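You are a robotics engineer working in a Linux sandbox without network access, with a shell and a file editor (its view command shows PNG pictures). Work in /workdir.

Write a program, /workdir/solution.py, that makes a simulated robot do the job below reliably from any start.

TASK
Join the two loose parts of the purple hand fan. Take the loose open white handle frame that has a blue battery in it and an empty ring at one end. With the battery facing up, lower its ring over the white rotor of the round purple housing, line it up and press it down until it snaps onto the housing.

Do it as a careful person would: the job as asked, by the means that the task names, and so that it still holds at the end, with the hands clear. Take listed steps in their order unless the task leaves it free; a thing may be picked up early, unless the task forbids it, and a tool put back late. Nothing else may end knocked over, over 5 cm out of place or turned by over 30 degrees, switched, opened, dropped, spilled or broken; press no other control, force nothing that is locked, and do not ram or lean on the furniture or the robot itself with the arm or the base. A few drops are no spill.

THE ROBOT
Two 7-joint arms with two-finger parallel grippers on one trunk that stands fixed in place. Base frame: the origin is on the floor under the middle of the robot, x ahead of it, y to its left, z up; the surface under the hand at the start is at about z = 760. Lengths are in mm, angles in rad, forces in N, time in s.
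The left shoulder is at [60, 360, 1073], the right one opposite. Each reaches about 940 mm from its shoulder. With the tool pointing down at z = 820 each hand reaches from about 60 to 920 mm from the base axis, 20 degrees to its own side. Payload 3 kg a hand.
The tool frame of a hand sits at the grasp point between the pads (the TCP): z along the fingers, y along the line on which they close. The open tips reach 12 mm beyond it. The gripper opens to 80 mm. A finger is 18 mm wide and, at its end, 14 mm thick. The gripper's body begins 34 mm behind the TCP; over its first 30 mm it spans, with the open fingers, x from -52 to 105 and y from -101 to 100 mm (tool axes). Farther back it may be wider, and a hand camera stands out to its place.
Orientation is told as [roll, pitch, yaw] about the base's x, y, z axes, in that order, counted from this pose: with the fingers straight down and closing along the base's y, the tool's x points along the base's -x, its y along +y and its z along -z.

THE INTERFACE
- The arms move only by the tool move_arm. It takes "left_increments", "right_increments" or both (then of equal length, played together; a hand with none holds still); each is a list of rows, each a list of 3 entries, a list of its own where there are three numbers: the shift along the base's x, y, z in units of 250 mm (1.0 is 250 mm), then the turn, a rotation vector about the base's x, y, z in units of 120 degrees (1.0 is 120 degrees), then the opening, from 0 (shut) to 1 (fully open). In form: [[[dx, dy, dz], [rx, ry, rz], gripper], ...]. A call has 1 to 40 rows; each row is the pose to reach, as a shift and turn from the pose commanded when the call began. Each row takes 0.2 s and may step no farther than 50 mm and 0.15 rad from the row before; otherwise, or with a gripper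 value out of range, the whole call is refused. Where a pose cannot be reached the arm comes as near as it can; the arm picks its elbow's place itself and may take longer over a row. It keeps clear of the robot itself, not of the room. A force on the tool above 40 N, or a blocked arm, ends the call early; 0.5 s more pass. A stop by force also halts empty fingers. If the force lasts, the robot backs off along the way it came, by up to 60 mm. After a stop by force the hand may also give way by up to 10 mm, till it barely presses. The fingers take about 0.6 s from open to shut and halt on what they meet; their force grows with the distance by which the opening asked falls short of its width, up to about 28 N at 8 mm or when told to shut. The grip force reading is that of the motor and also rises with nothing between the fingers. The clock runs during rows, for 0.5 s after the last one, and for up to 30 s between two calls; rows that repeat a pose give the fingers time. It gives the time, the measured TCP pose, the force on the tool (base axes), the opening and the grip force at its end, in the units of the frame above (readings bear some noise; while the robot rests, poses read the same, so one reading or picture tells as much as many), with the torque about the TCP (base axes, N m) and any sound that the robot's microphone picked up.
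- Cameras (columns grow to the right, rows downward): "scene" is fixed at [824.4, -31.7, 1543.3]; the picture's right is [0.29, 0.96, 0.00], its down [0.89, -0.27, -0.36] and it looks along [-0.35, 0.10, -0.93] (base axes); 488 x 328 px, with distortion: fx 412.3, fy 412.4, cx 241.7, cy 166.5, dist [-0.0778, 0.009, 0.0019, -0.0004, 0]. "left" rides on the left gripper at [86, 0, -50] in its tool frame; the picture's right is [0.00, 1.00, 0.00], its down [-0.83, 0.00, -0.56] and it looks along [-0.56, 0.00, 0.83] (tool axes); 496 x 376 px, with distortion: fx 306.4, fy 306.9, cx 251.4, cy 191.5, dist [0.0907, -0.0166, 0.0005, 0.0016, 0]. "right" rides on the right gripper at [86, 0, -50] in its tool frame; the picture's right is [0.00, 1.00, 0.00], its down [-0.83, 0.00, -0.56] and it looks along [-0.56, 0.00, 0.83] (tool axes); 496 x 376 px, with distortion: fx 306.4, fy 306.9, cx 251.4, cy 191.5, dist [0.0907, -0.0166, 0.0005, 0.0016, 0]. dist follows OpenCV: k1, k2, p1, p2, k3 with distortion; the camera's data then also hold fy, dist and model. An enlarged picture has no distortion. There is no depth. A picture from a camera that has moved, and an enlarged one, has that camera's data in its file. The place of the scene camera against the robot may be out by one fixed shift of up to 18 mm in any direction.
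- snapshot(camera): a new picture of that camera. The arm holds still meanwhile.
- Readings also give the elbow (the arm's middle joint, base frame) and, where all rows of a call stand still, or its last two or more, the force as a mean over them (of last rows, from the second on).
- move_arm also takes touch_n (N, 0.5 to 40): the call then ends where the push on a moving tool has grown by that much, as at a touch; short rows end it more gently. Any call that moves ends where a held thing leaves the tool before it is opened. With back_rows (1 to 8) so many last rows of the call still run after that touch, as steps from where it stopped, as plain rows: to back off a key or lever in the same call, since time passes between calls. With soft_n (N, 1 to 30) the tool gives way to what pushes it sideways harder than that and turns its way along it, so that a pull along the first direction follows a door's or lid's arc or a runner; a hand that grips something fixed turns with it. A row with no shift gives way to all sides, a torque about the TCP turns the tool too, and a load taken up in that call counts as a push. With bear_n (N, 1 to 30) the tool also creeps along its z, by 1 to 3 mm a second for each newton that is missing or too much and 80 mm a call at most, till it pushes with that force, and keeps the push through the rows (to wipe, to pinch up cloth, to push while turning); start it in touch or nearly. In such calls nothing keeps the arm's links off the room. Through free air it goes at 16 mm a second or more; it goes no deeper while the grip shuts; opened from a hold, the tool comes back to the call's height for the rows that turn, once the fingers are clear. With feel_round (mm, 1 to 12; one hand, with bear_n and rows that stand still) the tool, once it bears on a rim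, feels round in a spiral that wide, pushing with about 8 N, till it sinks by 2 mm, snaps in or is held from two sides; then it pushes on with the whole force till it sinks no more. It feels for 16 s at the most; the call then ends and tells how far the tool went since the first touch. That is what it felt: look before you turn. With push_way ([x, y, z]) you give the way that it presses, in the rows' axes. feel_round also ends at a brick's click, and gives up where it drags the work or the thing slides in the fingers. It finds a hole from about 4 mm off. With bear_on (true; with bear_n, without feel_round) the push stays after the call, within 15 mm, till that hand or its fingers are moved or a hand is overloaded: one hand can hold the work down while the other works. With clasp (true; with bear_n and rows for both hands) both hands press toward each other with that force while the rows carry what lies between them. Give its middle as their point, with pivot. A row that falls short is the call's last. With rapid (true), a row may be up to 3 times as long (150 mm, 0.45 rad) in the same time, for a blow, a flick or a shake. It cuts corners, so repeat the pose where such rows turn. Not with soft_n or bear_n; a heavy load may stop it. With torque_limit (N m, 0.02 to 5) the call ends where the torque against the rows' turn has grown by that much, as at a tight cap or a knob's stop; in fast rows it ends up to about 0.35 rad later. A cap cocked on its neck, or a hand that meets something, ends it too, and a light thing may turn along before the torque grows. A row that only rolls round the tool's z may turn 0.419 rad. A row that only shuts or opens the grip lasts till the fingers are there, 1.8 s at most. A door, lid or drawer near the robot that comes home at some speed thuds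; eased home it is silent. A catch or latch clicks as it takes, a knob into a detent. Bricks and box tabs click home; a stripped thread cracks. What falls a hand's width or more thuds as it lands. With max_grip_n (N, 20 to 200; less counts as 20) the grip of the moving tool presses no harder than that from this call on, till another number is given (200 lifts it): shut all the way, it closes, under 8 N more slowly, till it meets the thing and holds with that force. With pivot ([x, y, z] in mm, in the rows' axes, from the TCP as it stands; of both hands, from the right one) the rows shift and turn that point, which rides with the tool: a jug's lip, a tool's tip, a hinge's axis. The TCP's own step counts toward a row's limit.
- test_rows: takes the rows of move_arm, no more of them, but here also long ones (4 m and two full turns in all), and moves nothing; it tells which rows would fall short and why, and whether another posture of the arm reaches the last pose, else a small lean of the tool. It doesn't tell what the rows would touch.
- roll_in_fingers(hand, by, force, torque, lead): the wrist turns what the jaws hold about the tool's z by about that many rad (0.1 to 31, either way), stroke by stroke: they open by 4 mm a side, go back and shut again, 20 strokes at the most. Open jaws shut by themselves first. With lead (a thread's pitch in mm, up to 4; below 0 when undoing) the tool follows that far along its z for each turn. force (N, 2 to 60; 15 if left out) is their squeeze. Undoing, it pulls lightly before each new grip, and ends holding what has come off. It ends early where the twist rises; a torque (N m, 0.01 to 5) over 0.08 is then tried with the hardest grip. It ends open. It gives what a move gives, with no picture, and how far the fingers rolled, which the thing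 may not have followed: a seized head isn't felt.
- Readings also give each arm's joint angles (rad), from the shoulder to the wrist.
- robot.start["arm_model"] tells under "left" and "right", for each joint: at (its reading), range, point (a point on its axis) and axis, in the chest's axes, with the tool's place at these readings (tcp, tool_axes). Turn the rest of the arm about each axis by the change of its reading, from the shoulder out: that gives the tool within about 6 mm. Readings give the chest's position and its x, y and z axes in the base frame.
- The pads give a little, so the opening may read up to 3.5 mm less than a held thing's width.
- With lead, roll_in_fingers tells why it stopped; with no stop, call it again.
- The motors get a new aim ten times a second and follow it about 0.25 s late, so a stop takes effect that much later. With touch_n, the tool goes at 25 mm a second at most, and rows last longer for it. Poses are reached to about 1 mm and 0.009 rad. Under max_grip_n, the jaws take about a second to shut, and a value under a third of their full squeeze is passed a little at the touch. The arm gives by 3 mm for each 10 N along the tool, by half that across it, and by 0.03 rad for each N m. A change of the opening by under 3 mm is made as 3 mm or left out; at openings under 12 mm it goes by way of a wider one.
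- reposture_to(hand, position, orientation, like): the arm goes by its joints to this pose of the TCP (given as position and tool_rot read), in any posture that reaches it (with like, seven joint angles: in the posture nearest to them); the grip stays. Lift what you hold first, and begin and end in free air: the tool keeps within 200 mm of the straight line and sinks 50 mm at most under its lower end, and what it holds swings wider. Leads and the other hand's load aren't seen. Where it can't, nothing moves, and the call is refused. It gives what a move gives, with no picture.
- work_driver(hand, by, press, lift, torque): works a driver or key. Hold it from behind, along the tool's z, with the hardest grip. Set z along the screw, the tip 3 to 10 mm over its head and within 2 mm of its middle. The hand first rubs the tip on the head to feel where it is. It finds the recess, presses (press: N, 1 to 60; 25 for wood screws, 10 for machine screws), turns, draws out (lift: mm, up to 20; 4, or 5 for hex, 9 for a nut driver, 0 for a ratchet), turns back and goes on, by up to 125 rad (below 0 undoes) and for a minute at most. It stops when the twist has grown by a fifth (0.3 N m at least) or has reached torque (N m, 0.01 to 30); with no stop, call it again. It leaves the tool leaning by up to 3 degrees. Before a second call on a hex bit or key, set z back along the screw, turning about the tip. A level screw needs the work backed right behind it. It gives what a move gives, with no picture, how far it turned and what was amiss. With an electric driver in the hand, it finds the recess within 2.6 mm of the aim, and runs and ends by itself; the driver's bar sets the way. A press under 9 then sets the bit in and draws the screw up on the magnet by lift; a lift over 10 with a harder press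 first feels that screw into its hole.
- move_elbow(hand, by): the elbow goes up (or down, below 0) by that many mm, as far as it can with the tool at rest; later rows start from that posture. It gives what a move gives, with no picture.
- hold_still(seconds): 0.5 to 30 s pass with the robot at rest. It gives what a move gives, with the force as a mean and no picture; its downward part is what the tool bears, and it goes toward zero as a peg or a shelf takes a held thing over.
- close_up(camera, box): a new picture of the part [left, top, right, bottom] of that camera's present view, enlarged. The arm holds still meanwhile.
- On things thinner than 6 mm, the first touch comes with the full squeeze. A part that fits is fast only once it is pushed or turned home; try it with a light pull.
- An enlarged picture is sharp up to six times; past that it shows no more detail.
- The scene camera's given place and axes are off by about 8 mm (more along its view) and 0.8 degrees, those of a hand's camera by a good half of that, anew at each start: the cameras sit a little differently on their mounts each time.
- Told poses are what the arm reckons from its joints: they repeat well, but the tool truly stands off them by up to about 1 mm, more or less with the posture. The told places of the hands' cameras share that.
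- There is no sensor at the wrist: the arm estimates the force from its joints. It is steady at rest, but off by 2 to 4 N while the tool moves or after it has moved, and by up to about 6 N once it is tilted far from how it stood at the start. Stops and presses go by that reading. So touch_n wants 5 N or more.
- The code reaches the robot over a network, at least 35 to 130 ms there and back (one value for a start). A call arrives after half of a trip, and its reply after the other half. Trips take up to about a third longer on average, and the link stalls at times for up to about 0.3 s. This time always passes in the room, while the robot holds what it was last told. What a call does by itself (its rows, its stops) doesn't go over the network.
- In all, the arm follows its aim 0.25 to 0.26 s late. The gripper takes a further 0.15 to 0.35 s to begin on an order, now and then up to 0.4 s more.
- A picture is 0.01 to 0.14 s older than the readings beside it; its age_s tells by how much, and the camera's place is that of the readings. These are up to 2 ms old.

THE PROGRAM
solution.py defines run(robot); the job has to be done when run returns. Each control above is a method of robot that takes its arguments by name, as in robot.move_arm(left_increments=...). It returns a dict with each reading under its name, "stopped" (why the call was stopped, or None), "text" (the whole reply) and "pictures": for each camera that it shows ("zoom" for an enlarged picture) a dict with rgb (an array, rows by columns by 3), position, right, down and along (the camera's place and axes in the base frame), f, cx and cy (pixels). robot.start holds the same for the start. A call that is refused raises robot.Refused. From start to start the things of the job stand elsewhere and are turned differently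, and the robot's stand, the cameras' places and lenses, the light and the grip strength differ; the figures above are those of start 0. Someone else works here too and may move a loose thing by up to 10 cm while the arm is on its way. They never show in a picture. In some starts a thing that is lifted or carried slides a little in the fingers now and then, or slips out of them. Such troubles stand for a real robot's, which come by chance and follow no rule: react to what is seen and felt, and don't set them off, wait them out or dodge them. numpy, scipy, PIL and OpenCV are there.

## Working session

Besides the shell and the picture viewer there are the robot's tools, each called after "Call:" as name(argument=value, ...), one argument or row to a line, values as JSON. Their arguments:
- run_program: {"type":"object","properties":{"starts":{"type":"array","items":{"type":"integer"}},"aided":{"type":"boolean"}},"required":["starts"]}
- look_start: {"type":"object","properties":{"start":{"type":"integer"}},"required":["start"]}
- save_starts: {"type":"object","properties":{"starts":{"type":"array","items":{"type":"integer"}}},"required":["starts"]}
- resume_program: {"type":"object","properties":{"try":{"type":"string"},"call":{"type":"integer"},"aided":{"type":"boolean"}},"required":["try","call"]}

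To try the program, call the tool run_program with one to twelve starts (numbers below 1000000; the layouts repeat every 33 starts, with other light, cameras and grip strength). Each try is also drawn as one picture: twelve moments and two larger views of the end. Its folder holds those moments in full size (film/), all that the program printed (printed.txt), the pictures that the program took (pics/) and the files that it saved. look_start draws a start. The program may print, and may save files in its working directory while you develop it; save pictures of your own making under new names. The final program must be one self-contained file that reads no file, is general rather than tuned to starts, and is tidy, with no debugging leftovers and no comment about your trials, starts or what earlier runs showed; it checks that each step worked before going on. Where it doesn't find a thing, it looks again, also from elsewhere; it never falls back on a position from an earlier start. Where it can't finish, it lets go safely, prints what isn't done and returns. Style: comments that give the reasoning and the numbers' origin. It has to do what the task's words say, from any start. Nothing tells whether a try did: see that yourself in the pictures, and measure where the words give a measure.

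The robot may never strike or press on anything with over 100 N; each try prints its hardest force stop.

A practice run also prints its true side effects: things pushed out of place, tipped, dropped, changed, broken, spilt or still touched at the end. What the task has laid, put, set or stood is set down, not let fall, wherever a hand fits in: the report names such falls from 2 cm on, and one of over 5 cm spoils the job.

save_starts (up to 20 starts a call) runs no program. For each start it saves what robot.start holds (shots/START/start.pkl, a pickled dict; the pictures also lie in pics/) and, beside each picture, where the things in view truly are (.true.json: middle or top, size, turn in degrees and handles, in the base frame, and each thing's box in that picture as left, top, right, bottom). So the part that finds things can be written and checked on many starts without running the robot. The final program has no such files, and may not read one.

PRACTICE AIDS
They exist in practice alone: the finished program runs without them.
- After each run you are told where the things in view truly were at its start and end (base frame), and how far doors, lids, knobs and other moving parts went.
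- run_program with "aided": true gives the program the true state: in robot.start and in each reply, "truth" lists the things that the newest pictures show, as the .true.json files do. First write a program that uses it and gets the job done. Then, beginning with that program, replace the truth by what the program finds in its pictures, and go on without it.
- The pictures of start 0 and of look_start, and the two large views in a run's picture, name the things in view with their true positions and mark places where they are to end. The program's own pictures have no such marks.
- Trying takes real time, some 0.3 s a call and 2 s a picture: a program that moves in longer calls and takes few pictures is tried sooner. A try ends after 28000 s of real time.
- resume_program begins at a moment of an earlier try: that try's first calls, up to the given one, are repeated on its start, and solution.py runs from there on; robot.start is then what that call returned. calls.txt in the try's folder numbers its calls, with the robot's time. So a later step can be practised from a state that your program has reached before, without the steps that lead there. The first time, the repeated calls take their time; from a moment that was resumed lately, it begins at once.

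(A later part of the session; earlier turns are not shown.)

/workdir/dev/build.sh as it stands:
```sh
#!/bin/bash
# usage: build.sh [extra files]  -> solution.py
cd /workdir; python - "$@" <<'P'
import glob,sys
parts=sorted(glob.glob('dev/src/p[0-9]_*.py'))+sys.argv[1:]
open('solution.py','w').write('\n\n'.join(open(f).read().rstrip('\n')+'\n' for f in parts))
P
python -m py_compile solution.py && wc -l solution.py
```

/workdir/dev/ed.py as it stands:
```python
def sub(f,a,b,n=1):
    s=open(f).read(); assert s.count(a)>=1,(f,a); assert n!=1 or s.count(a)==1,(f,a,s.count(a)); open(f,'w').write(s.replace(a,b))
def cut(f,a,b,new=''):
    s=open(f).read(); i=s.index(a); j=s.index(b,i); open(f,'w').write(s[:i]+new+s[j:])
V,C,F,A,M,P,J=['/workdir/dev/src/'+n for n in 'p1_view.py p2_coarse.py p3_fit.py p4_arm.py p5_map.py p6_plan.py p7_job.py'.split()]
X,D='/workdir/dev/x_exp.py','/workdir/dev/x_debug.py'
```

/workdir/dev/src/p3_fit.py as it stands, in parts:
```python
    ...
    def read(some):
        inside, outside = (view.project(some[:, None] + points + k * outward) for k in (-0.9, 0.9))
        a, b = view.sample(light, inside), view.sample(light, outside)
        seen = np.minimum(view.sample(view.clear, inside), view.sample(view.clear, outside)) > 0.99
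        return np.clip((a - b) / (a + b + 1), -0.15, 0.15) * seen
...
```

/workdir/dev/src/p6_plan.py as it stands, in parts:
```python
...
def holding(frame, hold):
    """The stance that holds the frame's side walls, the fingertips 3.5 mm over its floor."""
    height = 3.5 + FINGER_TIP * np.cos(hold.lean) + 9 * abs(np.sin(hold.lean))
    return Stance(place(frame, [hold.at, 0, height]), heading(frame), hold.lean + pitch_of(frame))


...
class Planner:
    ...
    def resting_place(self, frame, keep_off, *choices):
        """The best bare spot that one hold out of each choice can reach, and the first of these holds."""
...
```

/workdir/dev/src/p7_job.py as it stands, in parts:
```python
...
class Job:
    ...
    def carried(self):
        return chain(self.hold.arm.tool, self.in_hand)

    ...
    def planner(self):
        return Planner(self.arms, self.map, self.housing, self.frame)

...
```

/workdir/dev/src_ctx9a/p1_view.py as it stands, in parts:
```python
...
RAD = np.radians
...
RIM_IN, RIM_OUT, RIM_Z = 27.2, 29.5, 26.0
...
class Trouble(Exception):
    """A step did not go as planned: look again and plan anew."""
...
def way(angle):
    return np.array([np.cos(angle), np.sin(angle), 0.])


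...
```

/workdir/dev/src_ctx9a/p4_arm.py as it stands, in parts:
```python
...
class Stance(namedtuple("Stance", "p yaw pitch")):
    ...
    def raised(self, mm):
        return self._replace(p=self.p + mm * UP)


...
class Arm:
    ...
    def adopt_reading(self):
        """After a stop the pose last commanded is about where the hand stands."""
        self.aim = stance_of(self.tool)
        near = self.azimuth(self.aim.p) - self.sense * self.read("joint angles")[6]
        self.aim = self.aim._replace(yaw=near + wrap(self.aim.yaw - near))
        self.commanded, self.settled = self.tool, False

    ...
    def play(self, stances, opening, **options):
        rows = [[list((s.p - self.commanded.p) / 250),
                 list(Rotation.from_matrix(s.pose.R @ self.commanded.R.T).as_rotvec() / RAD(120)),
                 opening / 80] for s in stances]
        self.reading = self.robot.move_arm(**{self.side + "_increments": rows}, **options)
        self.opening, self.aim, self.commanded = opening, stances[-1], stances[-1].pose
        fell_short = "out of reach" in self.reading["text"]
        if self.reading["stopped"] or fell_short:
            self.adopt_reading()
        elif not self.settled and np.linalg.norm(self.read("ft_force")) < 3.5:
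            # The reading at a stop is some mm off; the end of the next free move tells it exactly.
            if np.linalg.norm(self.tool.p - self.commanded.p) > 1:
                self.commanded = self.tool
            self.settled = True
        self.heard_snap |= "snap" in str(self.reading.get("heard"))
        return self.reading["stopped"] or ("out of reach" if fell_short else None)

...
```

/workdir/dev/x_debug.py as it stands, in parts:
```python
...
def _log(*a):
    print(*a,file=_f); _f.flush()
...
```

```bash
cd /workdir; for d in runs/02[5-9]* runs/03*; do [ -f $d/log.txt ] || continue; a=$(grep -c "left the tool" $d/log.txt); b=$(grep -c "^lay_frame_flat" $d/log.txt); [ $a -gt 0 ] && echo -n "$(basename $d):$a/$b  "; done; echo; cat dev/x_exp.py | head -80
```

```text
025_start17:2/0  026_start10:1/0  026_start13:2/0  027_start19:1/0  027_start27:1/0  028_start26:2/0  028_start27:1/0  029_start67:2/0  029_start69:2/0  029_start73:2/0  029_start75:2/0  030_start10:2/0  030_start20:2/0  030_start27:1/0  030_start32:2/0  030_start5:2/0  030_start8:2/0  030_start9:1/0  031_start11:1/1  031_start20:1/0  031_start23:3/1  031_start27:1/2  031_start32:3/2  031_start53:1/0  031_start60:1/0  031_start9:1/1  032_start78:1/0  033_start92:5/0  033_start96:2/0  033_start99:1/0  035_start102:1/0  035_start112:2/0  
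# ---- EXPERIMENTS (dev only): faults put in on purpose, chosen by layout
import json as _json, os as _os
_EXP=_json.load(open('/workdir/dev/exp.json'))
_E={'done':False}
def _which(robot):
    import glob
    me=np.r_[robot.start['left_position'],robot.start['right_position']]
    for k,v in _EXP.items():
        st=_pk.load(open('/workdir/shots/%s/start.pkl'%k,'rb'))
        if np.abs(np.r_[st['left_position'],st['right_position']]-me).max()<0.5: return v
def _once(kind):
    if _E['kind']==kind and not _E['done']:
        _E['done']=True; _log('EXPERIMENT',kind,_E['args']); return True
def _off(P,a): return Pose(P.p+[a[0],a[1],0],turn('z',RAD(a[2]))@P.R)
_pf=Job.pick_frame
def _pick(self,hold):
    if _once('frame_moved'): self.frame=_off(self.frame,_E['args'])
    _pf(self,hold)
Job.pick_frame=_pick
_sh=Job.shift_housing
def _shift(self,shift):
    if _once('housing_moved_shift'):
        a=_E['args']; self.housing=_off(self.housing,a); d=np.array([a[0],a[1],0])
        shift=Shift(shift.arm,shift.grip._replace(p=shift.grip.p+d),[s._replace(p=s.p+d) for s in shift.path])
    _sh(self,shift)
Job.shift_housing=_shift
_lr=Job.lower_ring
def _lower(self):
    arm=self.hold.arm
    if _once('housing_moved'):
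        self.housing=_off(self.housing,_E['args']); self.step(arm,self.ring_to(HOVER_Z),stride=15)
    if _once('beside'):
        a=_E['args']; c=self.carried()
        self.put_frame_down(standing(Pose(self.housing.p-c.R@[a[0],a[1],0],c.R),self.table)); self.astray=True
        raise Trouble('laid beside on purpose')
    if _once('drop'):
        a=_E['args']; self.line_up()
        self.step(arm,self.aim_for(chain(lifted(self.housing,HOVER_Z),Pose(np.array([a[0],a[1],0.]),turn('z',RAD(a[2]))))))
        arm.play([arm.aim]*5,60.); arm.play([arm.aim]*5,0.)
        raise Trouble('dropped on purpose')
    _lr(self)
Job.lower_ring=_lower
_cy=Job.carry
def _carry(self,goal):
    arm=self.hold.arm
    if _once('side'):
        a=_E['args']; self.step(arm,arm.aim.raised(a[1]))
        ax=way(arm.aim.yaw)*a[0]/120
        rows=[[[0,0,0],list(ax*k/10),0] for k in range(1,11)]+[[[0,0,0],list(ax),.9]]*5
        self.robot.move_arm(**{arm.side+'_increments':rows})
        arm.reading=self.robot.move_arm(**{arm.side+'_increments':[[[0,0,.1],[0,0,0],.9]]+[[[0,0,.2],list(-ax*k/10),0] for k in range(1,11)]+[[[0,0,.2],list(-ax),0]]*2})
        arm.adopt_reading(); arm.opening=0.
        raise Trouble('dropped on purpose')
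    _cy(self,goal)
Job.carry=_carry
_sr=Job.seat_ring
def _seat(self):
    arm=self.hold.arm
    if _once('misseat'):
        a=_E['args']; self.ring_is_on=True
        goal=lambda z: self.aim_for(chain(lifted(self.housing,z),Pose(np.array([a[0],a[1],0.]),turn('z',RAD(a[2])))))
        arm.move(goal(SEAT_Z+6),stride=2); arm.move(goal(SEAT_Z+2),stride=1.5,touch_n=10)
        return self.let_go()
    _sr(self)
Job.seat_ring=_seat
_pr=Job.press_ring
def _press(self):
    if _once('nopress'):
        self.see_frame_on_housing(self.hold.arm); self.ring_is_on,self.astray=False,True; raise Trouble('no press on purpose')
    _pr(self)
Job.press_ring=_press
_run2=run
def run(robot):
    v=_which(robot); _E['kind'],_E['args']=v[0],v[1:]; _run2(robot)
```

```bash
cd /workdir; cat dev/exp.json; echo; for d in runs/030* runs/031*; do echo "$(basename $d): $(grep EXPERIMENT $d/log.txt) | $(tail -1 $d/printed.txt)"; done; grep -A12 "EXPERIMENT side" runs/03[01]*/log.txt | cut -c1-260 | head -60
```

```text
{"20": ["housing_moved", 40, 60, 20], "23": ["beside", 82, 60], "27": ["drop", 0, 0, 0], "32": ["beside", 75, -54], "56": ["drop", -40, 0, 0], "7": ["misseat", 2.5, 0, 0], "9": ["misseat", 0, 0, 8], "11": ["nopress"], "53": ["side", 45, 45], "42": ["side", 35, 40], "60": ["side", -50, 48], "43": ["housing_moved", -15, 10, 25]}
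030_start10: EXPERIMENT drop [12, 18, 0] | Not done: the frame is not snapped onto the housing.
030_start11: EXPERIMENT nopress [] | The frame is snapped onto the housing.
030_start12: EXPERIMENT side [60, 60] | Not done: the frame is not snapped onto the housing.
030_start20: EXPERIMENT housing_moved [40, 60, 20] | The frame is snapped onto the housing.
030_start23: EXPERIMENT frame_moved [-70, 50, 20] | The frame is snapped onto the housing.
030_start27: EXPERIMENT drop [0, 0, 0] | The frame is snapped onto the housing.
030_start29: EXPERIMENT housing_moved_shift [50, -50, 15] | The frame is snapped onto the housing.
030_start32:  | Not done: the frame is not snapped onto the housing.
030_start5: EXPERIMENT frame_moved [-40, -60, 160] | The frame is snapped onto the housing.
030_start7: EXPERIMENT misseat [2.5, 0, 0] | The frame is snapped onto the housing.
030_start8: EXPERIMENT misseat [0, 2.5, 0] | The frame is snapped onto the housing.
030_start9: EXPERIMENT misseat [0, 0, 8] | The frame is snapped onto the housing.
031_start11: EXPERIMENT nopress [] | The frame is snapped onto the housing.
031_start20: EXPERIMENT housing_moved [40, 60, 20] | The frame is snapped onto the housing.
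031_start23: EXPERIMENT beside [82, 60] | The frame is snapped onto the housing.
031_start27: EXPERIMENT drop [0, 0, 0] | The frame is snapped onto the housing.
031_start32: EXPERIMENT beside [75, -54] | Not done: the frame is not snapped onto the housing.
031_start42: EXPERIMENT side [35, 40] | Not done: the frame is not snapped onto the housing.
031_start43: EXPERIMENT housing_moved [-15, 10, 25] | The frame is snapped onto the housing.
031_start53: EXPERIMENT side [45, 45] | The frame is snapped onto the housing.
031_start56: EXPERIMENT drop [-40, 0, 0] | Not done: the frame is not snapped onto the housing.
031_start60: EXPERIMENT side [-50, 48] | The frame is snapped onto the housing.
031_start7: EXPERIMENT misseat [2.5, 0, 0] | The frame is snapped onto the housing.
031_start9: EXPERIMENT misseat [0, 0, 8] | The frame is snapped onto the housing.
runs/030_start12/log.txt:EXPERIMENT side [60, 60]
runs/030_start12/log.txt-     move l 3 [806.05  72.2  836.21] [-225.31    7.  ] err [-0.25  0.4   0.09] F [3.0, 1.0, 1.6] gap 33.0 q3 0.607 q7 -3.36    motor[894.0, -229.0, 773.0]/-85.0/0 handl[828.0, 50.0, 831.0]/-135.0/0
runs/030_start12/log.txt-clear_hands t 110.4 cpu 29
runs/030_start12/log.txt-recover_frame t 110.4 cpu 29
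runs/030_start12/log.txt-survey t 110.4 cpu 29
runs/030_start12/log.txt-     move l 6 [ 765.8    94.72 1070.08] [-210.     34.14] err [-0.1   0.38  0.02] F [1.9, -0.8, 1.5] gap 80.1 q3 0.812 q7 -2.997    motor[894.0, -229.0, 773.0]/-85.0/0 handl[788.0, 12.0, 770.0]/46.0/180 handl[334.0, -580.0, 781.0]/-131
runs/030_start12/log.txt-     move l 3 [ 711.16   69.94 1070.08] [-210.     34.14] err [-0.06  0.26  0.52] F [1.4, -0.2, 2.1] gap 80.1 q3 0.464 q7 -3.159    motor[894.0, -229.0, 773.0]/-85.0/0 handl[788.0, 12.0, 770.0]/46.0/180 handl[334.0, -580.0, 781.0]/-131
runs/030_start12/log.txt-     move l 3 [ 741.02  149.36 1070.08] [-210.     34.14] err [ 0.18  0.34 -0.58] F [1.3, -0.2, 0.9] gap 80.1 q3 0.497 q7 -3.412    motor[894.0, -229.0, 773.0]/-85.0/0 handl[788.0, 12.0, 770.0]/46.0/180 handl[334.0, -580.0, 781.0]/-131
runs/030_start12/log.txt-   battery None
runs/030_start12/log.txt-   battery None
runs/030_start12/log.txt-   battery None
runs/030_start12/log.txt-     move l 3 [ 766.95   95.81 1031.45] [-210.     34.14] err [ 0.55 -0.31 -0.15] F [0.2, 2.2, 0.7] gap 80.1 q3 0.396 q7 -3.246    motor[894.0, -229.0, 773.0]/-85.0/0 handl[788.0, 12.0, 770.0]/46.0/180 handl[334.0, -580.0, 781.0]/-131.
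runs/030_start12/log.txt-   battery None
--
runs/031_start42/log.txt:EXPERIMENT side [35, 40]
runs/031_start42/log.txt-     move r 2 [754.16 -18.43 815.71] [135.61   0.  ] err [ 0.04 -0.27  0.09] F [-0.2, 0.2, -0.4] gap 33.1 q3 0.319 q7 -1.777    motor[752.0, -226.0, 773.0]/-175.0/0 handl[758.0, -22.0, 810.0]/-135.0/0
runs/031_start42/log.txt-clear_hands t 55.6 cpu 13
runs/031_start42/log.txt-recover_frame t 55.6 cpu 13
runs/031_start42/log.txt-survey t 55.6 cpu 13
runs/031_start42/log.txt-     move r 8 [ 701.39   33.28 1070.59] [135.    34.14] err [-0.39  0.52  0.51] F [-0.1, 1.9, 2.2] gap 79.9 q3 -0.009 q7 -1.491    motor[752.0, -226.0, 773.0]/-175.0/0 handl[713.0, -64.0, 770.0]/36.0/180
runs/031_start42/log.txt-     move r 3 [ 687.41  -25.07 1070.59] [135.    34.14] err [ 0.19 -0.33 -0.19] F [-0.4, 2.1, 1.4] gap 79.9 q3 -0.019 q7 -1.475    motor[752.0, -226.0, 773.0]/-175.0/0 handl[713.0, -64.0, 770.0]/36.0/180
runs/031_start42/log.txt-     move r 3 [ 643.04   47.26 1070.59] [135.    34.14] err [-0.24 -0.06 -0.39] F [-0.5, 1.8, 1.2] gap 79.9 q3 0.023 q7 -1.386    motor[752.0, -226.0, 773.0]/-175.0/0 handl[713.0, -64.0, 770.0]/36.0/180
runs/031_start42/log.txt-   battery None
runs/031_start42/log.txt-   battery None
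runs/031_start42/log.txt-   battery None
runs/031_start42/log.txt-     move r 20 [ 587.84 -449.04 1036.94] [5.83 0.  ] err [ 0.06 -0.36 -0.04] F [0.0, 0.1, -1.3] gap 79.9 q3 -0.283 q7 -0.265    motor[752.0, -226.0, 773.0]/-175.0/0
runs/031_start42/log.txt-     move r 5 [ 576.8  -548.3  1030.21] [-20.   0.] err [-0.5  -0.1  -0.21] F [0.1, -0.1, 0.3] gap 79.9 q3 -0.372 q7 -0.017    motor[752.0, -226.0, 773.0]/-175.0/0
--
runs/031_start53/log.txt:EXPERIMENT side [45, 45]
runs/031_start53/log.txt-     move l 2 [494.36 569.21 821.13] [-180.29   -7.  ] err [ 0.24 -0.01  0.17] F [1.0, -0.5, -2.4] gap 0.0 q3 0.061 q7 -3.475 stopped in row 2 (left hand): the held thing left the tool; the commanded pose is now the measured one   moto
runs/031_start53/log.txt-clear_hands t 59.9 cpu 17
runs/031_start53/log.txt-     move l 5 [494.6  569.2  869.63] [-180.38   -6.99] err [ 0.2  -0.8   0.27] F [0.1, -0.8, -1.4] gap 0.0 q3 0.079 q7 -3.499    motor[586.0, 186.0, 773.0]/-95.0/0 handl[504.0, 570.0, 771.0]/-93.0/0 handl[702.0, 541.0, 781.0]/-70.0/7 h
runs/031_start53/log.txt-recover_frame t 61.5 cpu 17
runs/031_start53/log.txt-survey t 61.5 cpu 17
runs/031_start53/log.txt-     move l 20 [ 503.95  560.48 1032.43] [-46.01   8.54] err [-0.55  0.52  0.07] F [0.0, -0.5, -2.0] gap 79.8 q3 0.103 q7 -1.1    motor[586.0, 186.0, 773.0]/-95.0/0 handl[504.0, 570.0, 771.0]/-93.0/0 handl[586.0, -422.0, 781.0]/-88.0/7
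runs/031_start53/log.txt-     move l 7 [ 506.11  558.47 1070.  ] [-15.    34.14] err [-0.11  0.03  0.6 ] F [0.1, -0.7, -2.7] gap 79.8 q3 0.161 q7 -0.482    motor[586.0, 186.0, 773.0]/-95.0/0 handl[586.0, -422.0, 781.0]/-88.0/7 handl[504.0, 570.0, 771.0]/-93.0/
runs/031_start53/log.txt-     move l 3 [ 484.57  502.46 1070.  ] [-15.    34.14] err [-0.67 -0.36 -0.1 ] F [-1.7, 0.6, -1.8] gap 79.8 q3 0.195 q7 -0.41    motor[586.0, 186.0, 773.0]/-95.0/0 handl[586.0, -422.0, 781.0]/-88.0/7 handl[504.0, 570.0, 771.0]/-93.0/0
runs/031_start53/log.txt-     move l 3 [ 450.1  580.  1070. ] [-15.    34.14] err [-0.4 -0.3  0.2] F [-0.6, -0.8, -2.0] gap 79.8 q3 0.11 q7 -0.545    motor[586.0, 186.0, 773.0]/-95.0/0 handl[586.0, -422.0, 781.0]/-88.0/7 handl[504.0, 570.0, 771.0]/-93.0/0 hand
runs/031_start53/log.txt-   battery (array([553.46, 569.13, 759.63,   0.  ,   0.  , 180.  ]), -1)
runs/031_start53/log.txt-     move l 6 [509.11 557.97 920.99] [-15.    34.14] err [ 0.59 -0.37 -0.69] F [-0.7, -1.1, -1.3] gap 79.8 q3 0.173 q7 -0.37    motor[586.0, 186.0, 773.0]/-95.0/0 handl[504.0, 570.0, 771.0]/-93.0/0 handl[702.0, 541.0, 781.0]/-70.0/7 ha
runs/031_start53/log.txt-   battery (array([553.96, 570.63, 759.63,   0.  ,   0.  , 180.  ]), -1)
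--
runs/031_start60/log.txt:EXPERIMENT side [-50, 48]
runs/031_start60/log.txt-     move l 3 [825.91  52.27 825.52] [-224.87   14.  ] err [-0.21  0.53 -0.62] F [1.5, -0.7, -1.7] gap 0.0 q3 0.62 q7 -3.363 stopped in row 3 (left hand): the held thing left the tool; the commanded pose is now the measured one   motor
runs/031_start60/log.txt-clear_hands t 71.4 cpu 26
runs/031_start60/log.txt-     move l 5 [825.7  52.8 870.2] [-224.75   13.92] err [-0.2  0.4  0.5] F [0.4, -0.4, -2.0] gap 0.0 q3 0.641 q7 -3.36    motor[716.0, -221.0, 773.0]/-128.0/0 handl[832.0, 47.0, 771.0]/-135.0/0
runs/031_start60/log.txt-recover_frame t 73.0 cpu 26
runs/031_start60/log.txt-survey t 73.0 cpu 26
runs/031_start60/log.txt-     move l 7 [ 767.58   95.42 1070.58] [-210.     34.14] err [-0.18 -0.82 -0.08] F [1.2, -2.5, -0.5] gap 79.9 q3 0.785 q7 -3.019    motor[716.0, -221.0, 773.0]/-128.0/0 handl[832.0, 47.0, 771.0]/-135.0/0
runs/031_start60/log.txt-     move l 3 [ 712.99   70.53 1070.58] [-210.     34.14] err [-0.39  0.07  0.52] F [-0.4, -0.3, -0.6] gap 79.9 q3 0.389 q7 -3.204    motor[716.0, -221.0, 773.0]/-128.0/0 handl[832.0, 47.0, 771.0]/-135.0/0
runs/031_start60/log.txt-     move l 3 [ 742.7   150.01 1070.58] [-210.     34.14] err [-0.1  -0.21  0.02] F [-2.1, -1.3, 0.8] gap 79.9 q3 0.408 q7 -3.461    motor[716.0, -221.0, 773.0]/-128.0/0 handl[832.0, 47.0, 771.0]/-135.0/0
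runs/031_start60/log.txt-   battery (array([869.82,  10.61, 760.2 ,   0.  ,   0.  , 135.78]), 1)
runs/031_start60/log.txt-     move l 6 [765.06  70.58 921.57] [-180.     34.14] err [-0.26 -0.68  0.93] F [0.6, 0.6, -0.1] gap 79.9 q3 -0.274 q7 -2.367    motor[716.0, -221.0, 773.0]/-128.0/0 handl[832.0, 47.0, 771.0]/-135.0/0
runs/031_start60/log.txt-   battery (array([868.77,  10.55, 760.2 ,   0.  ,   0.  , 135.  ]), 1)
runs/031_start60/log.txt-   fit_frame guess [868.77  10.55 760.2    0.     0.   135.  ] -> (array([869.39,  10.13, 761.24,  -0.  ,  -0.32, 135.17]), 0.9, 266)
```

```bash
cd /workdir; cat > dev/x_side.py <<'P'
# ---- EXPERIMENT (dev only): stand the frame on its side
_E={'n':0,'done':False}
_cy=Job.carry
def _carry(self,goal):
    arm=self.hold.arm
    if not _E['done'] and _E['n']<6:
        _E['done']=True
        spot,_=self.planner().resting_place(self.carried(),RIM_OUT+50,[(0,self.hold)])
        sign=1 if int(abs(self.robot.start['left_position'][0])*10)%2 else -1
        roll=sign*(18,21,24,27,30,33)[_E['n']]; _E['n']+=1
        h=max(101*np.sin(RAD(abs(roll)))-34*np.cos(RAD(roll))-15+8,27*np.sin(RAD(abs(roll)))+4)
        _cy(self,holding(spot,self.hold).raised(h))
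        _log('EXPERIMENT side',roll,h)
        ax=way(arm.aim.yaw)*roll/120
        rows=[[[0,0,0],list(ax*k/10),0] for k in range(1,11)]+[[[0,0,0],list(ax),.9]]*7
        self.robot.move_arm(**{arm.side+'_increments':rows})
        arm.reading=self.robot.move_arm(**{arm.side+'_increments':[[[0,0,.1],[0,0,0],.9]]+[[[0,0,.2],list(-ax*k/10),.9] for k in range(1,11)]+[[[0,0,.2],list(-ax),0]]*4})
        arm.adopt_reading(); arm.opening=0.
        me=[t for t in arm.reading.get('truth') or [] if t['name']=='handle frame' and np.linalg.norm((np.array(t['centre'])-arm.aim.p)[:2])<80]
        _log('LANDED',[(t['centre'],t['yaw'],t['tilt']) for t in me]); print('LANDED',roll,[t['tilt'] for t in me])
        _E['done']=bool(me) and me[0]['tilt']>20
        raise Trouble('dropped on purpose')
    _cy(self,goal)
Job.carry=_carry
P
dev/build.sh dev/x_debug.py dev/x_side.py
```

```text
1799 solution.py
```

Call:
run_program(
  starts=[9,23,17,22],
  aided=true,
)

```text
start 9: the program ran to its end; ended at 265 s after 115 calls; force stops 0; side effects: none; picture: runs/036_start9/film.png
truly, at the start (base frame, mm): motor housing middle [752.0, -226.0, 773.0], turned -175.0 degrees; small screw middle [479.0, -450.0, 761.0], turned 16.0 degrees; screw tray middle [634.0, -443.0, 773.0], turned -129.0 degrees; battery cell middle [733.0, 3.0, 772.0], turned -135.0 degrees; small screw middle [486.0, -473.0, 761.0], turned 36.0 degrees; small screw middle [494.0, -477.0, 761.0], turned -109.0 degrees; small screw middle [490.0, -479.0, 761.0], turned -123.0 degrees; small screw middle [495.0, -487.0, 761.0], turned 71.0 degrees; small screw middle [517.0, -492.0, 761.0], turned -94.0 degrees; small screw middle [509.0, -493.0, 761.0], turned -67.0 degrees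; small screw middle [488.0, -488.0, 761.0], turned 50.0 degrees; small screw middle [502.0, -494.0, 761.0], turned 142.0 degrees; small screw middle [482.0, -486.0, 761.0], turned -118.0 degrees; small screw middle [470.0, -480.0, 761.0], turned -159.0 degrees; small screw middle [491.0, -494.0, 761.0], turned -23.0 degrees; small screw middle [503.0, -499.0, 761.0], turned -6.0 degrees
truly, at the end (base frame, mm): motor housing middle [753.0, -226.0, 776.0], turned -176.0 degrees; driver bit middle [504.0, -595.0, 778.0], turned to 0.0 degrees (shut 0.0, open 360.0); small screw middle [521.0, -524.0, 761.0], turned -149.0 degrees; small screw middle [521.0, -517.0, 761.0], turned 141.0 degrees; small screw middle [526.0, -507.0, 761.0], turned -124.0 degrees; small screw middle [519.0, -503.0, 761.0], turned 91.0 degrees; screw tray middle [634.0, -443.0, 773.0], turned -129.0 degrees; electric screwdriver middle [405.0, -546.0, 778.0], turned -116.0 degrees; screw tray middle [709.0, -396.0, 773.0], turned -131.0 degrees; air speed tester middle [457.0, -821.0, 778.0], turned -135.0 degrees; rear shell middle [698.0, 587.0, 663.0], turned 135.0 degrees; rear shell middle [676.0, 635.0, 663.0], turned -45.0 degrees; square hanging loop middle [593.0, -262.0, 761.0], turned 159.0 degrees; rear shell middle [772.0, 516.0, 663.0], turned 135.0 degrees; rear shell middle [748.0, 563.0, 663.0], turned -45.0 degrees; fan rotor middle [753.0, -224.0, 796.0], turned to -1.0 degrees (shut 0.0, open 360.0)
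truly, parts that move: fan rotor turns from 0 (shut) to 360 (open) degrees: 0 at the start, 0 to 0 on the way, 0 at the end; fan rotor turns from 0 (shut) to 360 (open) degrees: -0 at the start, -0 to -0 on the way, -0 at the end; fan button slides from 0 (shut) to 1 (open) mm: -0 at the start, -0 to -0 on the way, -0 at the end; fan rotor turns from 0 (shut) to 360 (open) degrees: 0 at the start, -1 to 0 on the way, -1 at the end; long carton flap turns from 0 (shut) to 180 (open) degrees: 215.6 at the start, 215.6 to 215.6 on the way, 215.6 at the end; fan rotor turns from 0 (shut) to 360 (open) degrees: -0.1 at the start, -0.1 to -0.1 on the way, -0.1 at the end; fan rotor turns from 0 (shut) to 360 (open) degrees: -1.1 at the start, -1.1 to -1.1 on the way, -1.1 at the end; fan rotor turns from 0 (shut) to 360 (open) degrees: -1 at the start, -1 to -1 on the way, -1 at the end
Trouble: the right arm was stopped: stopped in row 7 (right hand): the held thing left the tool; the commanded pose is now the measured one.
Trouble: the right arm was stopped: stopped in row 4 (right hand): the held thing left the tool; the commanded pose is now the measured one.
The frame is snapped onto the housing.

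start 23: the program ran to its end; ended at 461 s after 249 calls; force stops 0; side effects: none; picture: runs/036_start23/film.png
truly, at the start (base frame, mm): motor housing middle [705.0, -83.0, 773.0], turned 151.0 degrees; square hanging loop middle [593.0, -262.0, 761.0], turned 159.0 degrees; fan rotor middle [705.0, -83.0, 793.0], turned to 0.0 degrees (shut 0.0, open 360.0); screw tray middle [709.0, -396.0, 773.0], turned -131.0 degrees; battery cell middle [733.0, 3.0, 772.0], turned -135.0 degrees; motor plug middle [711.0, -22.0, 763.0], turned 139.0 degrees; screw tray middle [634.0, -443.0, 773.0], turned -129.0 degrees; motor lead middle [718.0, -44.0, 775.0]; round hanging loop middle [800.0, -147.0, 769.0], turned -115.0 degrees; cooling plate middle [751.0, -81.0, 762.0], turned 85.0 degrees; handle frame middle [757.0, -22.0, 771.0], turned -135.0 degrees; fan button middle [755.0, -44.0, 768.0], slid to -0.0 (shut 0.0, open 1.0); rear shell middle [879.0, -185.0, 793.0], turned -115.0 degrees; handle frame middle [879.0, -185.0, 781.0], turned -115.0 degrees; fan rotor middle [924.0, -206.0, 796.0], turned to -0.0 degrees (shut 0.0, open 360.0); long carton flap middle [664.0, 336.0, 648.0], turned to 215.6 degrees (shut 0.0, open 180.0)
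truly, at the end (base frame, mm): motor housing middle [706.0, -82.0, 776.0], turned 152.0 degrees; driver bit middle [504.0, -595.0, 778.0], turned to 0.0 degrees (shut 0.0, open 360.0); small screw middle [521.0, -524.0, 761.0], turned -149.0 degrees; small screw middle [521.0, -517.0, 761.0], turned 141.0 degrees; small screw middle [526.0, -507.0, 761.0], turned -124.0 degrees; driver lever middle [413.0, -550.0, 802.0], turned to -0.0 degrees (shut 0.0, open 7.0); screw tray middle [634.0, -443.0, 773.0], turned -129.0 degrees; electric screwdriver middle [405.0, -546.0, 778.0], turned -116.0 degrees; screw tray middle [709.0, -396.0, 773.0], turned -131.0 degrees; air speed tester middle [457.0, -821.0, 778.0], turned -135.0 degrees; rear shell middle [698.0, 587.0, 663.0], turned 135.0 degrees; rear shell middle [676.0, 635.0, 663.0], turned -45.0 degrees; square hanging loop middle [593.0, -262.0, 761.0], turned 159.0 degrees; rear shell middle [772.0, 516.0, 663.0], turned 135.0 degrees; rear shell middle [748.0, 563.0, 663.0], turned -45.0 degrees; rear shell middle [822.0, 493.0, 663.0], turned -44.0 degrees
truly, parts that move: fan rotor turns from 0 (shut) to 360 (open) degrees: 0 at the start, 0 to 0 on the way, 0 at the end; fan button slides from 0 (shut) to 1 (open) mm: -0 at the start, -0 to -0 on the way, -0 at the end; fan rotor turns from 0 (shut) to 360 (open) degrees: -0 at the start, -0 to -0 on the way, -0 at the end; long carton flap turns from 0 (shut) to 180 (open) degrees: 215.6 at the start, 215.6 to 215.6 on the way, 215.6 at the end; fan rotor turns from 0 (shut) to 360 (open) degrees: 0 at the start, -0.3 to 0 on the way, -0.3 at the end; driver bit turns from 0 (shut) to 360 (open) degrees: 0 at the start, 0 to 0 on the way, 0 at the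 end; driver lever turns from 0 (shut) to 7 (open) degrees: -0 at the start, -0 to -0 on the way, -0 at the end
LANDED -18 [0]
Trouble: dropped on purpose.
LANDED -21 [0]
Trouble: dropped on purpose.
LANDED -24 [0]
Trouble: dropped on purpose.
LANDED -27 [0]
Trouble: dropped on purpose.
LANDED -30 [0]
Trouble: dropped on purpose.
LANDED -33 [0]
Trouble: dropped on purpose.
The frame is snapped onto the housing.

start 17: the program ran to its end; ended at 334 s after 182 calls; force stops 0; side effects: none; picture: runs/036_start17/film.png
truly, at the start (base frame, mm): motor housing middle [796.0, -328.0, 773.0], turned -120.0 degrees; small screw middle [514.0, -485.0, 761.0], turned 16.0 degrees; square hanging loop middle [629.0, -297.0, 761.0], turned 159.0 degrees; small screw middle [521.0, -508.0, 761.0], turned 36.0 degrees; small screw middle [529.0, -513.0, 761.0], turned -109.0 degrees; small screw middle [525.0, -515.0, 761.0], turned -123.0 degrees; small screw middle [505.0, -516.0, 761.0], turned -159.0 degrees; small screw middle [530.0, -522.0, 761.0], turned 71.0 degrees; small screw middle [536.0, -523.0, 761.0], turned 28.0 degrees; small screw middle [518.0, -521.0, 761.0], turned -118.0 degrees; small screw middle [523.0, -524.0, 761.0], turned 50.0 degrees; small screw middle [527.0, -529.0, 761.0], turned -23.0 degrees; small screw middle [544.0, -528.0, 761.0], turned -67.0 degrees; small screw middle [504.0, -529.0, 761.0], turned 36.0 degrees; small screw middle [518.0, -533.0, 761.0], turned 115.0 degrees; small screw middle [527.0, -534.0, 761.0], turned 150.0 degrees
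truly, at the end (base frame, mm): motor housing middle [796.0, -328.0, 776.0], turned -120.0 degrees; driver bit middle [539.0, -630.0, 778.0], turned to 0.0 degrees (shut 0.0, open 360.0); small screw middle [561.0, -543.0, 761.0], turned -124.0 degrees; small screw middle [556.0, -553.0, 761.0], turned 141.0 degrees; small screw middle [554.0, -538.0, 761.0], turned 91.0 degrees; small screw middle [556.0, -560.0, 761.0], turned -149.0 degrees; small screw middle [552.0, -527.0, 761.0], turned -94.0 degrees; small screw middle [545.0, -539.0, 761.0], turned 81.0 degrees; small screw middle [544.0, -528.0, 761.0], turned -67.0 degrees; small screw middle [538.0, -534.0, 761.0], turned -6.0 degrees; small screw middle [537.0, -529.0, 761.0], turned 142.0 degrees; small screw middle [532.0, -542.0, 761.0], turned -166.0 degrees; small screw middle [536.0, -523.0, 761.0], turned 28.0 degrees; small screw middle [525.0, -536.0, 761.0], turned -26.0 degrees; small screw middle [527.0, -534.0, 761.0], turned 150.0 degrees; small screw middle [527.0, -529.0, 761.0], turned -23.0 degrees
truly, parts that move: fan rotor turns from 0 (shut) to 360 (open) degrees: 0 at the start, 0 to 0 on the way, 0 at the end; fan rotor turns from 0 (shut) to 360 (open) degrees: -0 at the start, -0 to -0 on the way, -0 at the end; fan button slides from 0 (shut) to 1 (open) mm: -0 at the start, -0 to -0 on the way, -0 at the end; fan rotor turns from 0 (shut) to 360 (open) degrees: 0 at the start, 0 to 0.2 on the way, 0.2 at the end; fan rotor turns from 0 (shut) to 360 (open) degrees: -0 at the start, -0 to 0.1 on the way, 0.1 at the end; driver lever turns from 0 (shut) to 7 (open) degrees: -0 at the start, -0 to -0 on the way, -0 at the end; driver bit turns from 0 (shut) to 360 (open) degrees: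 0 at the start, 0 to 0 on the way, 0 at the end
LANDED -18 [0]
Trouble: dropped on purpose.
LANDED -21 [0]
Trouble: dropped on purpose.
LANDED -24 [0]
Trouble: dropped on purpose.
Trouble: the right arm was stopped: stopped in row 4 (right hand): the held thing left the tool; the commanded pose is now the measured one.
The frame is snapped onto the housing.

start 22: the program ran to its end; ended at 339 s after 172 calls; force stops 0; side effects: none; picture: runs/036_start22/film.png
truly, at the start (base frame, mm): motor housing middle [791.0, -320.0, 773.0], turned 83.0 degrees; rear shell middle [263.0, -650.0, 793.0], turned -131.0 degrees; fan rotor middle [301.0, -683.0, 796.0], turned to -0.0 degrees (shut 0.0, open 360.0); rear shell middle [190.0, -709.0, 793.0], turned -138.0 degrees; fan rotor middle [224.0, -746.0, 796.0], turned to -0.0 degrees (shut 0.0, open 360.0); fan button middle [263.0, -673.0, 780.0], slid to -0.0 (shut 0.0, open 1.0); hand fan middle [303.0, -685.0, 776.0], turned -131.0 degrees; handle frame middle [263.0, -650.0, 781.0], turned -131.0 degrees; hand fan middle [225.0, -748.0, 776.0], turned -138.0 degrees; handle frame middle [190.0, -709.0, 781.0], turned -138.0 degrees; air speed tester middle [457.0, -821.0, 778.0], turned -135.0 degrees; driver lever middle [413.0, -550.0, 802.0], turned to -0.0 degrees (shut 0.0, open 7.0); direction slide middle [358.0, -522.0, 799.0], slid to 0.0 (shut 0.0, open 6.0); electric screwdriver middle [405.0, -546.0, 778.0], turned -116.0 degrees; handle frame middle [116.0, -783.0, 781.0], turned -133.0 degrees; battery cell middle [91.0, -760.0, 777.0], turned -133.0 degrees
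truly, at the end (base frame, mm): motor housing middle [781.0, -331.0, 773.0], turned 113.0 degrees; handle frame middle [779.0, -72.0, 771.0], turned -105.0 degrees; battery cell middle [745.0, -63.0, 771.0], turned -105.0 degrees; fan button middle [788.0, -93.0, 768.0], slid to -0.0 (shut 0.0, open 1.0); round hanging loop middle [800.0, -147.0, 769.0], turned -115.0 degrees; handle screw middle [813.0, -154.0, 782.0], turned -115.0 degrees; handle frame middle [879.0, -185.0, 781.0], turned -115.0 degrees; rear shell middle [879.0, -185.0, 793.0], turned -115.0 degrees; cooling plate middle [913.0, -170.0, 762.0], turned -153.0 degrees; fan rotor middle [924.0, -206.0, 796.0], turned to -0.0 degrees (shut 0.0, open 360.0); hand fan middle [927.0, -207.0, 776.0], turned -115.0 degrees; motor plug middle [837.0, -296.0, 763.0], turned 72.0 degrees; motor lead middle [820.0, -312.0, 775.0]; fan rotor middle [781.0, -331.0, 793.0], turned to -0.1 degrees (shut 0.0, open 360.0); rear shell middle [1021.0, -21.0, 784.0], turned 69.0 degrees; cooling plate middle [809.0, -362.0, 762.0], turned 22.0 degrees
truly, parts that move: fan rotor turns from 0 (shut) to 360 (open) degrees: -0 at the start, -0 to -0 on the way, -0 at the end; fan rotor turns from 0 (shut) to 360 (open) degrees: -0 at the start, -0 to -0 on the way, -0 at the end; fan button slides from 0 (shut) to 1 (open) mm: -0 at the start, -0 to -0 on the way, -0 at the end; driver lever turns from 0 (shut) to 7 (open) degrees: -0 at the start, -0 to -0 on the way, -0 at the end; direction slide slides from 0 (shut) to 6 (open) mm: 0 at the start, 0 to 0 on the way, 0 at the end; fan rotor turns from 0 (shut) to 360 (open) degrees: 0 at the start, 0 to 0 on the way, 0 at the end; fan rotor turns from 0 (shut)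 to 360 (open) degrees: -0 at the start, -0 to -0 on the way, -0 at the end; long carton flap turns from 0 (shut) to 180 (open) degrees: 215.6 at the start, 215.6 to 215.6 on the way, 215.6 at the end
LANDED 18 [0]
Trouble: dropped on purpose.
LANDED 21 [0]
Trouble: dropped on purpose.
LANDED 24 [0]
Trouble: dropped on purpose.
Trouble: row 1 steps farther than a row can; nothing moved.
Trouble: row 1 steps farther than a row can; nothing moved.
Trouble: row 1 steps farther than a row can; nothing moved.
Trouble: row 1 steps farther than a row can; nothing moved.
Trouble: row 1 steps farther than a row can; nothing moved.
Trouble: row 1 steps farther than a row can; nothing moved.
Trouble: row 1 steps farther than a row can; nothing moved.
Trouble: row 1 steps farther than a row can; nothing moved.
Trouble: row 1 steps farther than a row can; nothing moved.
Trouble: row 1 steps farther than a row can; nothing moved.
Trouble: row 1 steps farther than a row can; nothing moved.
Trouble: row 1 steps farther than a row can; nothing moved.
Trouble: row 1 steps farther than a row can; nothing moved.
Trouble: row 1 steps farther than a row can; nothing moved.
Trouble: row 1 steps farther than a row can; nothing moved.
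Trouble: row 1 steps farther than a row can; nothing moved.
Trouble: row 1 steps farther than a row can; nothing moved.
Trouble: row 1 steps farther than a row can; nothing moved.
Trouble: row 1 steps farther than a row can; nothing moved.
Trouble: row 1 steps farther than a row can; nothing moved.
Trouble: row 1 steps farther than a row can; nothing moved.
Trouble: row 1 steps farther than a row can; nothing moved.
Trouble: row 1 steps farther than a row can; nothing moved.
Trouble: row 1 steps farther than a row can; nothing moved.
Trouble: row 1 steps farther than a row can; nothing moved.
Trouble: row 1 steps farther than a row can; nothing moved.
Trouble: row 1 steps farther than a row can; nothing moved.
Trouble: row 1 steps farther than a row can; nothing moved.
Trouble: row 1 steps farther than a row can; nothing moved.
Trouble: row 1 steps farther than a row can; nothing moved.
Trouble: row 1 steps farther than a row can; nothing moved.
Trouble: row 1 steps farther than a row can; nothing moved.
Trouble: row 1 steps farther than a row can; nothing moved.
Trouble: row 1 steps farther than a row can; nothing moved.
Trouble: row 1 steps farther than a row can; nothing moved.
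Trouble: row 1 steps farther than a row can; nothing moved.
Not done: the frame is not snapped onto the housing.
```

```bash
cd /workdir; grep -n -A8 "EXPERIMENT side 27" runs/036_start22/log.txt | cut -c1-250; tail -5 runs/036_start22/calls.txt | cut -c1-300; grep -n -B3 -A2 -m1 -i "refus" runs/036_start22/calls.txt | cut -c1-400; grep -A8 "EXPERIMENT" runs/036_start9/log.txt | cut -c1-200 | head -30; grep -E "left the tool|^lay_frame_flat|^recover" runs/036_start9/log.txt | cut -c1-330
```

```text
132 323.3 s move_arm
133 325.3 s move_arm
134 328.1 s move_arm
135 330.1 s move_arm
136 334.9 s move_arm
     move r 8 [776.76 -69.23 788.02] [164.81   0.  ] err [-3.96  9.43  2.18] F [1.5, -0.7, 0.8] gap 0.0 q3 0.525 q7 -2.169 stopped in row 7 (right hand): the held thing left the tool; the commanded pose is now the measured one   motor[752.0, -226.0, 773.0]/-175.0/0 handl[763.0, -51.0, 771.0]/-115.0/0
recover_frame t 55.1 cpu 15
     move r 20 [ 748.35 -170.61  828.44] [94.5  0. ] err [  4.75 125.41 -35.64] F [2.1, 1.6, 2.2] gap 0.0 q3 0.583 q7 -1.682 stopped in row 4 (right hand): the held thing left the tool; the commanded pose is now the measured one   motor[752.0, -226.0, 773.0]/-175.0/0 handl[768.0, -49.0, 771.0]/-123.0/0
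recover_frame t 149.8 cpu 53
```

```bash
cd /workdir; grep -n "EXPERIMENT\|LANDED" runs/036_start22/log.txt; tail -n +$(grep -n "LANDED" runs/036_start22/log.txt | tail -1 | cut -d: -f1) runs/036_start22/log.txt | head -14| cut -c1-330; grep -A6 "EXPERIMENT" runs/036_start17/log.txt | tail -7 | cut -c1-200; grep -E "^[a-z_]+ t" runs/036_start9/log.txt | tr '\n' ';'
```

```text
59:EXPERIMENT side 18 12.34345884812358
60:LANDED [([775.0, -76.0, 771.0], -105.0, 0)]
110:EXPERIMENT side 21 13.675934637723108
111:LANDED [([778.0, -73.0, 771.0], -105.0, 0)]
161:EXPERIMENT side 24 14.981889363046605
162:LANDED [([779.0, -72.0, 771.0], -105.0, 0)]
LANDED [([779.0, -72.0, 771.0], -105.0, 0)]
clear_hands t 328.1 cpu 125
recover_frame t 328.1 cpu 125
survey t 328.1 cpu 125
clear_hands t 328.1 cpu 125
recover_frame t 328.1 cpu 125
survey t 328.1 cpu 125
clear_hands t 328.1 cpu 126
recover_frame t 328.1 cpu 126
survey t 328.1 cpu 126
clear_hands t 328.1 cpu 126
recover_frame t 328.1 cpu 126
survey t 328.1 cpu 126
clear_hands t 328.1 cpu 126
EXPERIMENT side -24 14.981889363046605
LANDED [([798.0, -63.0, 771.0], -61.0, 0)]
clear_hands t 181.4 cpu 44
     move r 3 [797.9  -72.2  869.69] [207.9    6.99] err [ 0.6  -0.3  -0.29] F [1.7, 0.7, -0.1] gap 0.0 q3 0.188 q7 -3.19    motor[796.0, -328.0, 773.0]/-120.0/0 handl[798.0, -63.0, 771.0]/-61.0/0
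recover_frame t 191.8 cpu 44
survey t 191.8 cpu 44
     move r 7 [ 734.08 -107.54 1070.07] [210.    34.14] err [-0.28 -0.86 -0.17] F [0.5, -0.8, 0.3] gap 80.0 q3 0.356 q7 -3.351    motor[796.0, -328.0, 773.0]/-120.0/0 handl[798.0, -63.0, 771.0]/-61.0/
look_round t None cpu 0;survey t None cpu 1;inspect_housing t 10.4 cpu 1;survey t 19.6 cpu 6;survey t 28.2 cpu 6;survey t 28.2 cpu 6;pick_frame t 28.2 cpu 13;carry t 49.8 cpu 14;clear_hands t 53.1 cpu 15;recover_frame t 55.1 cpu 15;survey t 55.1 cpu 15;look_round t 71.1 cpu 42;survey t 71.1 cpu 42;inspect_housing t 107.3 cpu 42;survey t 114.5 cpu 43;survey t 121.8 cpu 43;survey t 121.8 cpu 43;pick_frame t 121.8 cpu 52;carry t 146.0 cpu 53;clear_hands t 147.8 cpu 53;recover_frame t 149.8 cpu 53;survey t 149.8 cpu 53;look_round t 165.0 cpu 73;survey t 165.0 cpu 73;inspect_housing t 194.7 cpu 74;survey t 202.4 cpu 75;survey t 209.9 cpu 75;survey t 209.9 cpu 75;pick_frame t 209.9 cpu 81;carry t 231.2 cpu 82;lower_ring t 235.8 cpu 82;line_up t 235.8 cpu 82;seat_ring t 241.2 cpu 82;let_go t 243.0 cpu 82;press_ring t 247.0 cpu 82;see_frame_on_housing t 247.0 cpu 82;see_frame_on_housing t 257.9 cpu 83;clear_hands t 259.5 cpu 84;end t 265.0 cpu 84;
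```

```bash
cd /workdir; cat > /tmp/e5.py <<'P'
exec(open('dev/ed.py').read())
sub(A,'''                 opening / 80] for s in stances]
''','''                 opening / 80] for s in stances]
        # A stop may leave the hand rolled aside, which can take more than one row to undo.
        first = np.array(rows[0][1])
        extra = int(np.linalg.norm(first) * RAD(120) / 0.145)
        rows = [[[0, 0, 0], list(first * (k + 1) / (extra + 1)), opening / 80] for k in range(extra)] + rows
''')
s=open('dev/x_side.py').read()
s=s.replace("(18,21,24,27,30,33)","(35,37,39,41,43,45)")
s=s.replace("        self.robot.move_arm(**{arm.side+'_increments':rows})\n","        r=self.robot.move_arm(**{arm.side+'_increments':rows}); _log('RAW',r['stopped'],r[arm.side+'_tool_rot'])\n")
s=s.replace("[[[0,0,.1],[0,0,0],.9]]+[[[0,0,.2],list(-ax*k/10),.9] for k in range(1,11)]+[[[0,0,.2],list(-ax),0]]*4","[[[0,0,.1],[0,0,0],.9]]+[[[0,0,.2],[0,0,0],.9]]*2+[[[0,0,.2],[0,0,0],0]]*5")
open('dev/x_side.py','w').write(s)
P
python /tmp/e5.py; dev/build.sh dev/x_debug.py dev/x_side.py
```

```text
1803 solution.py
```

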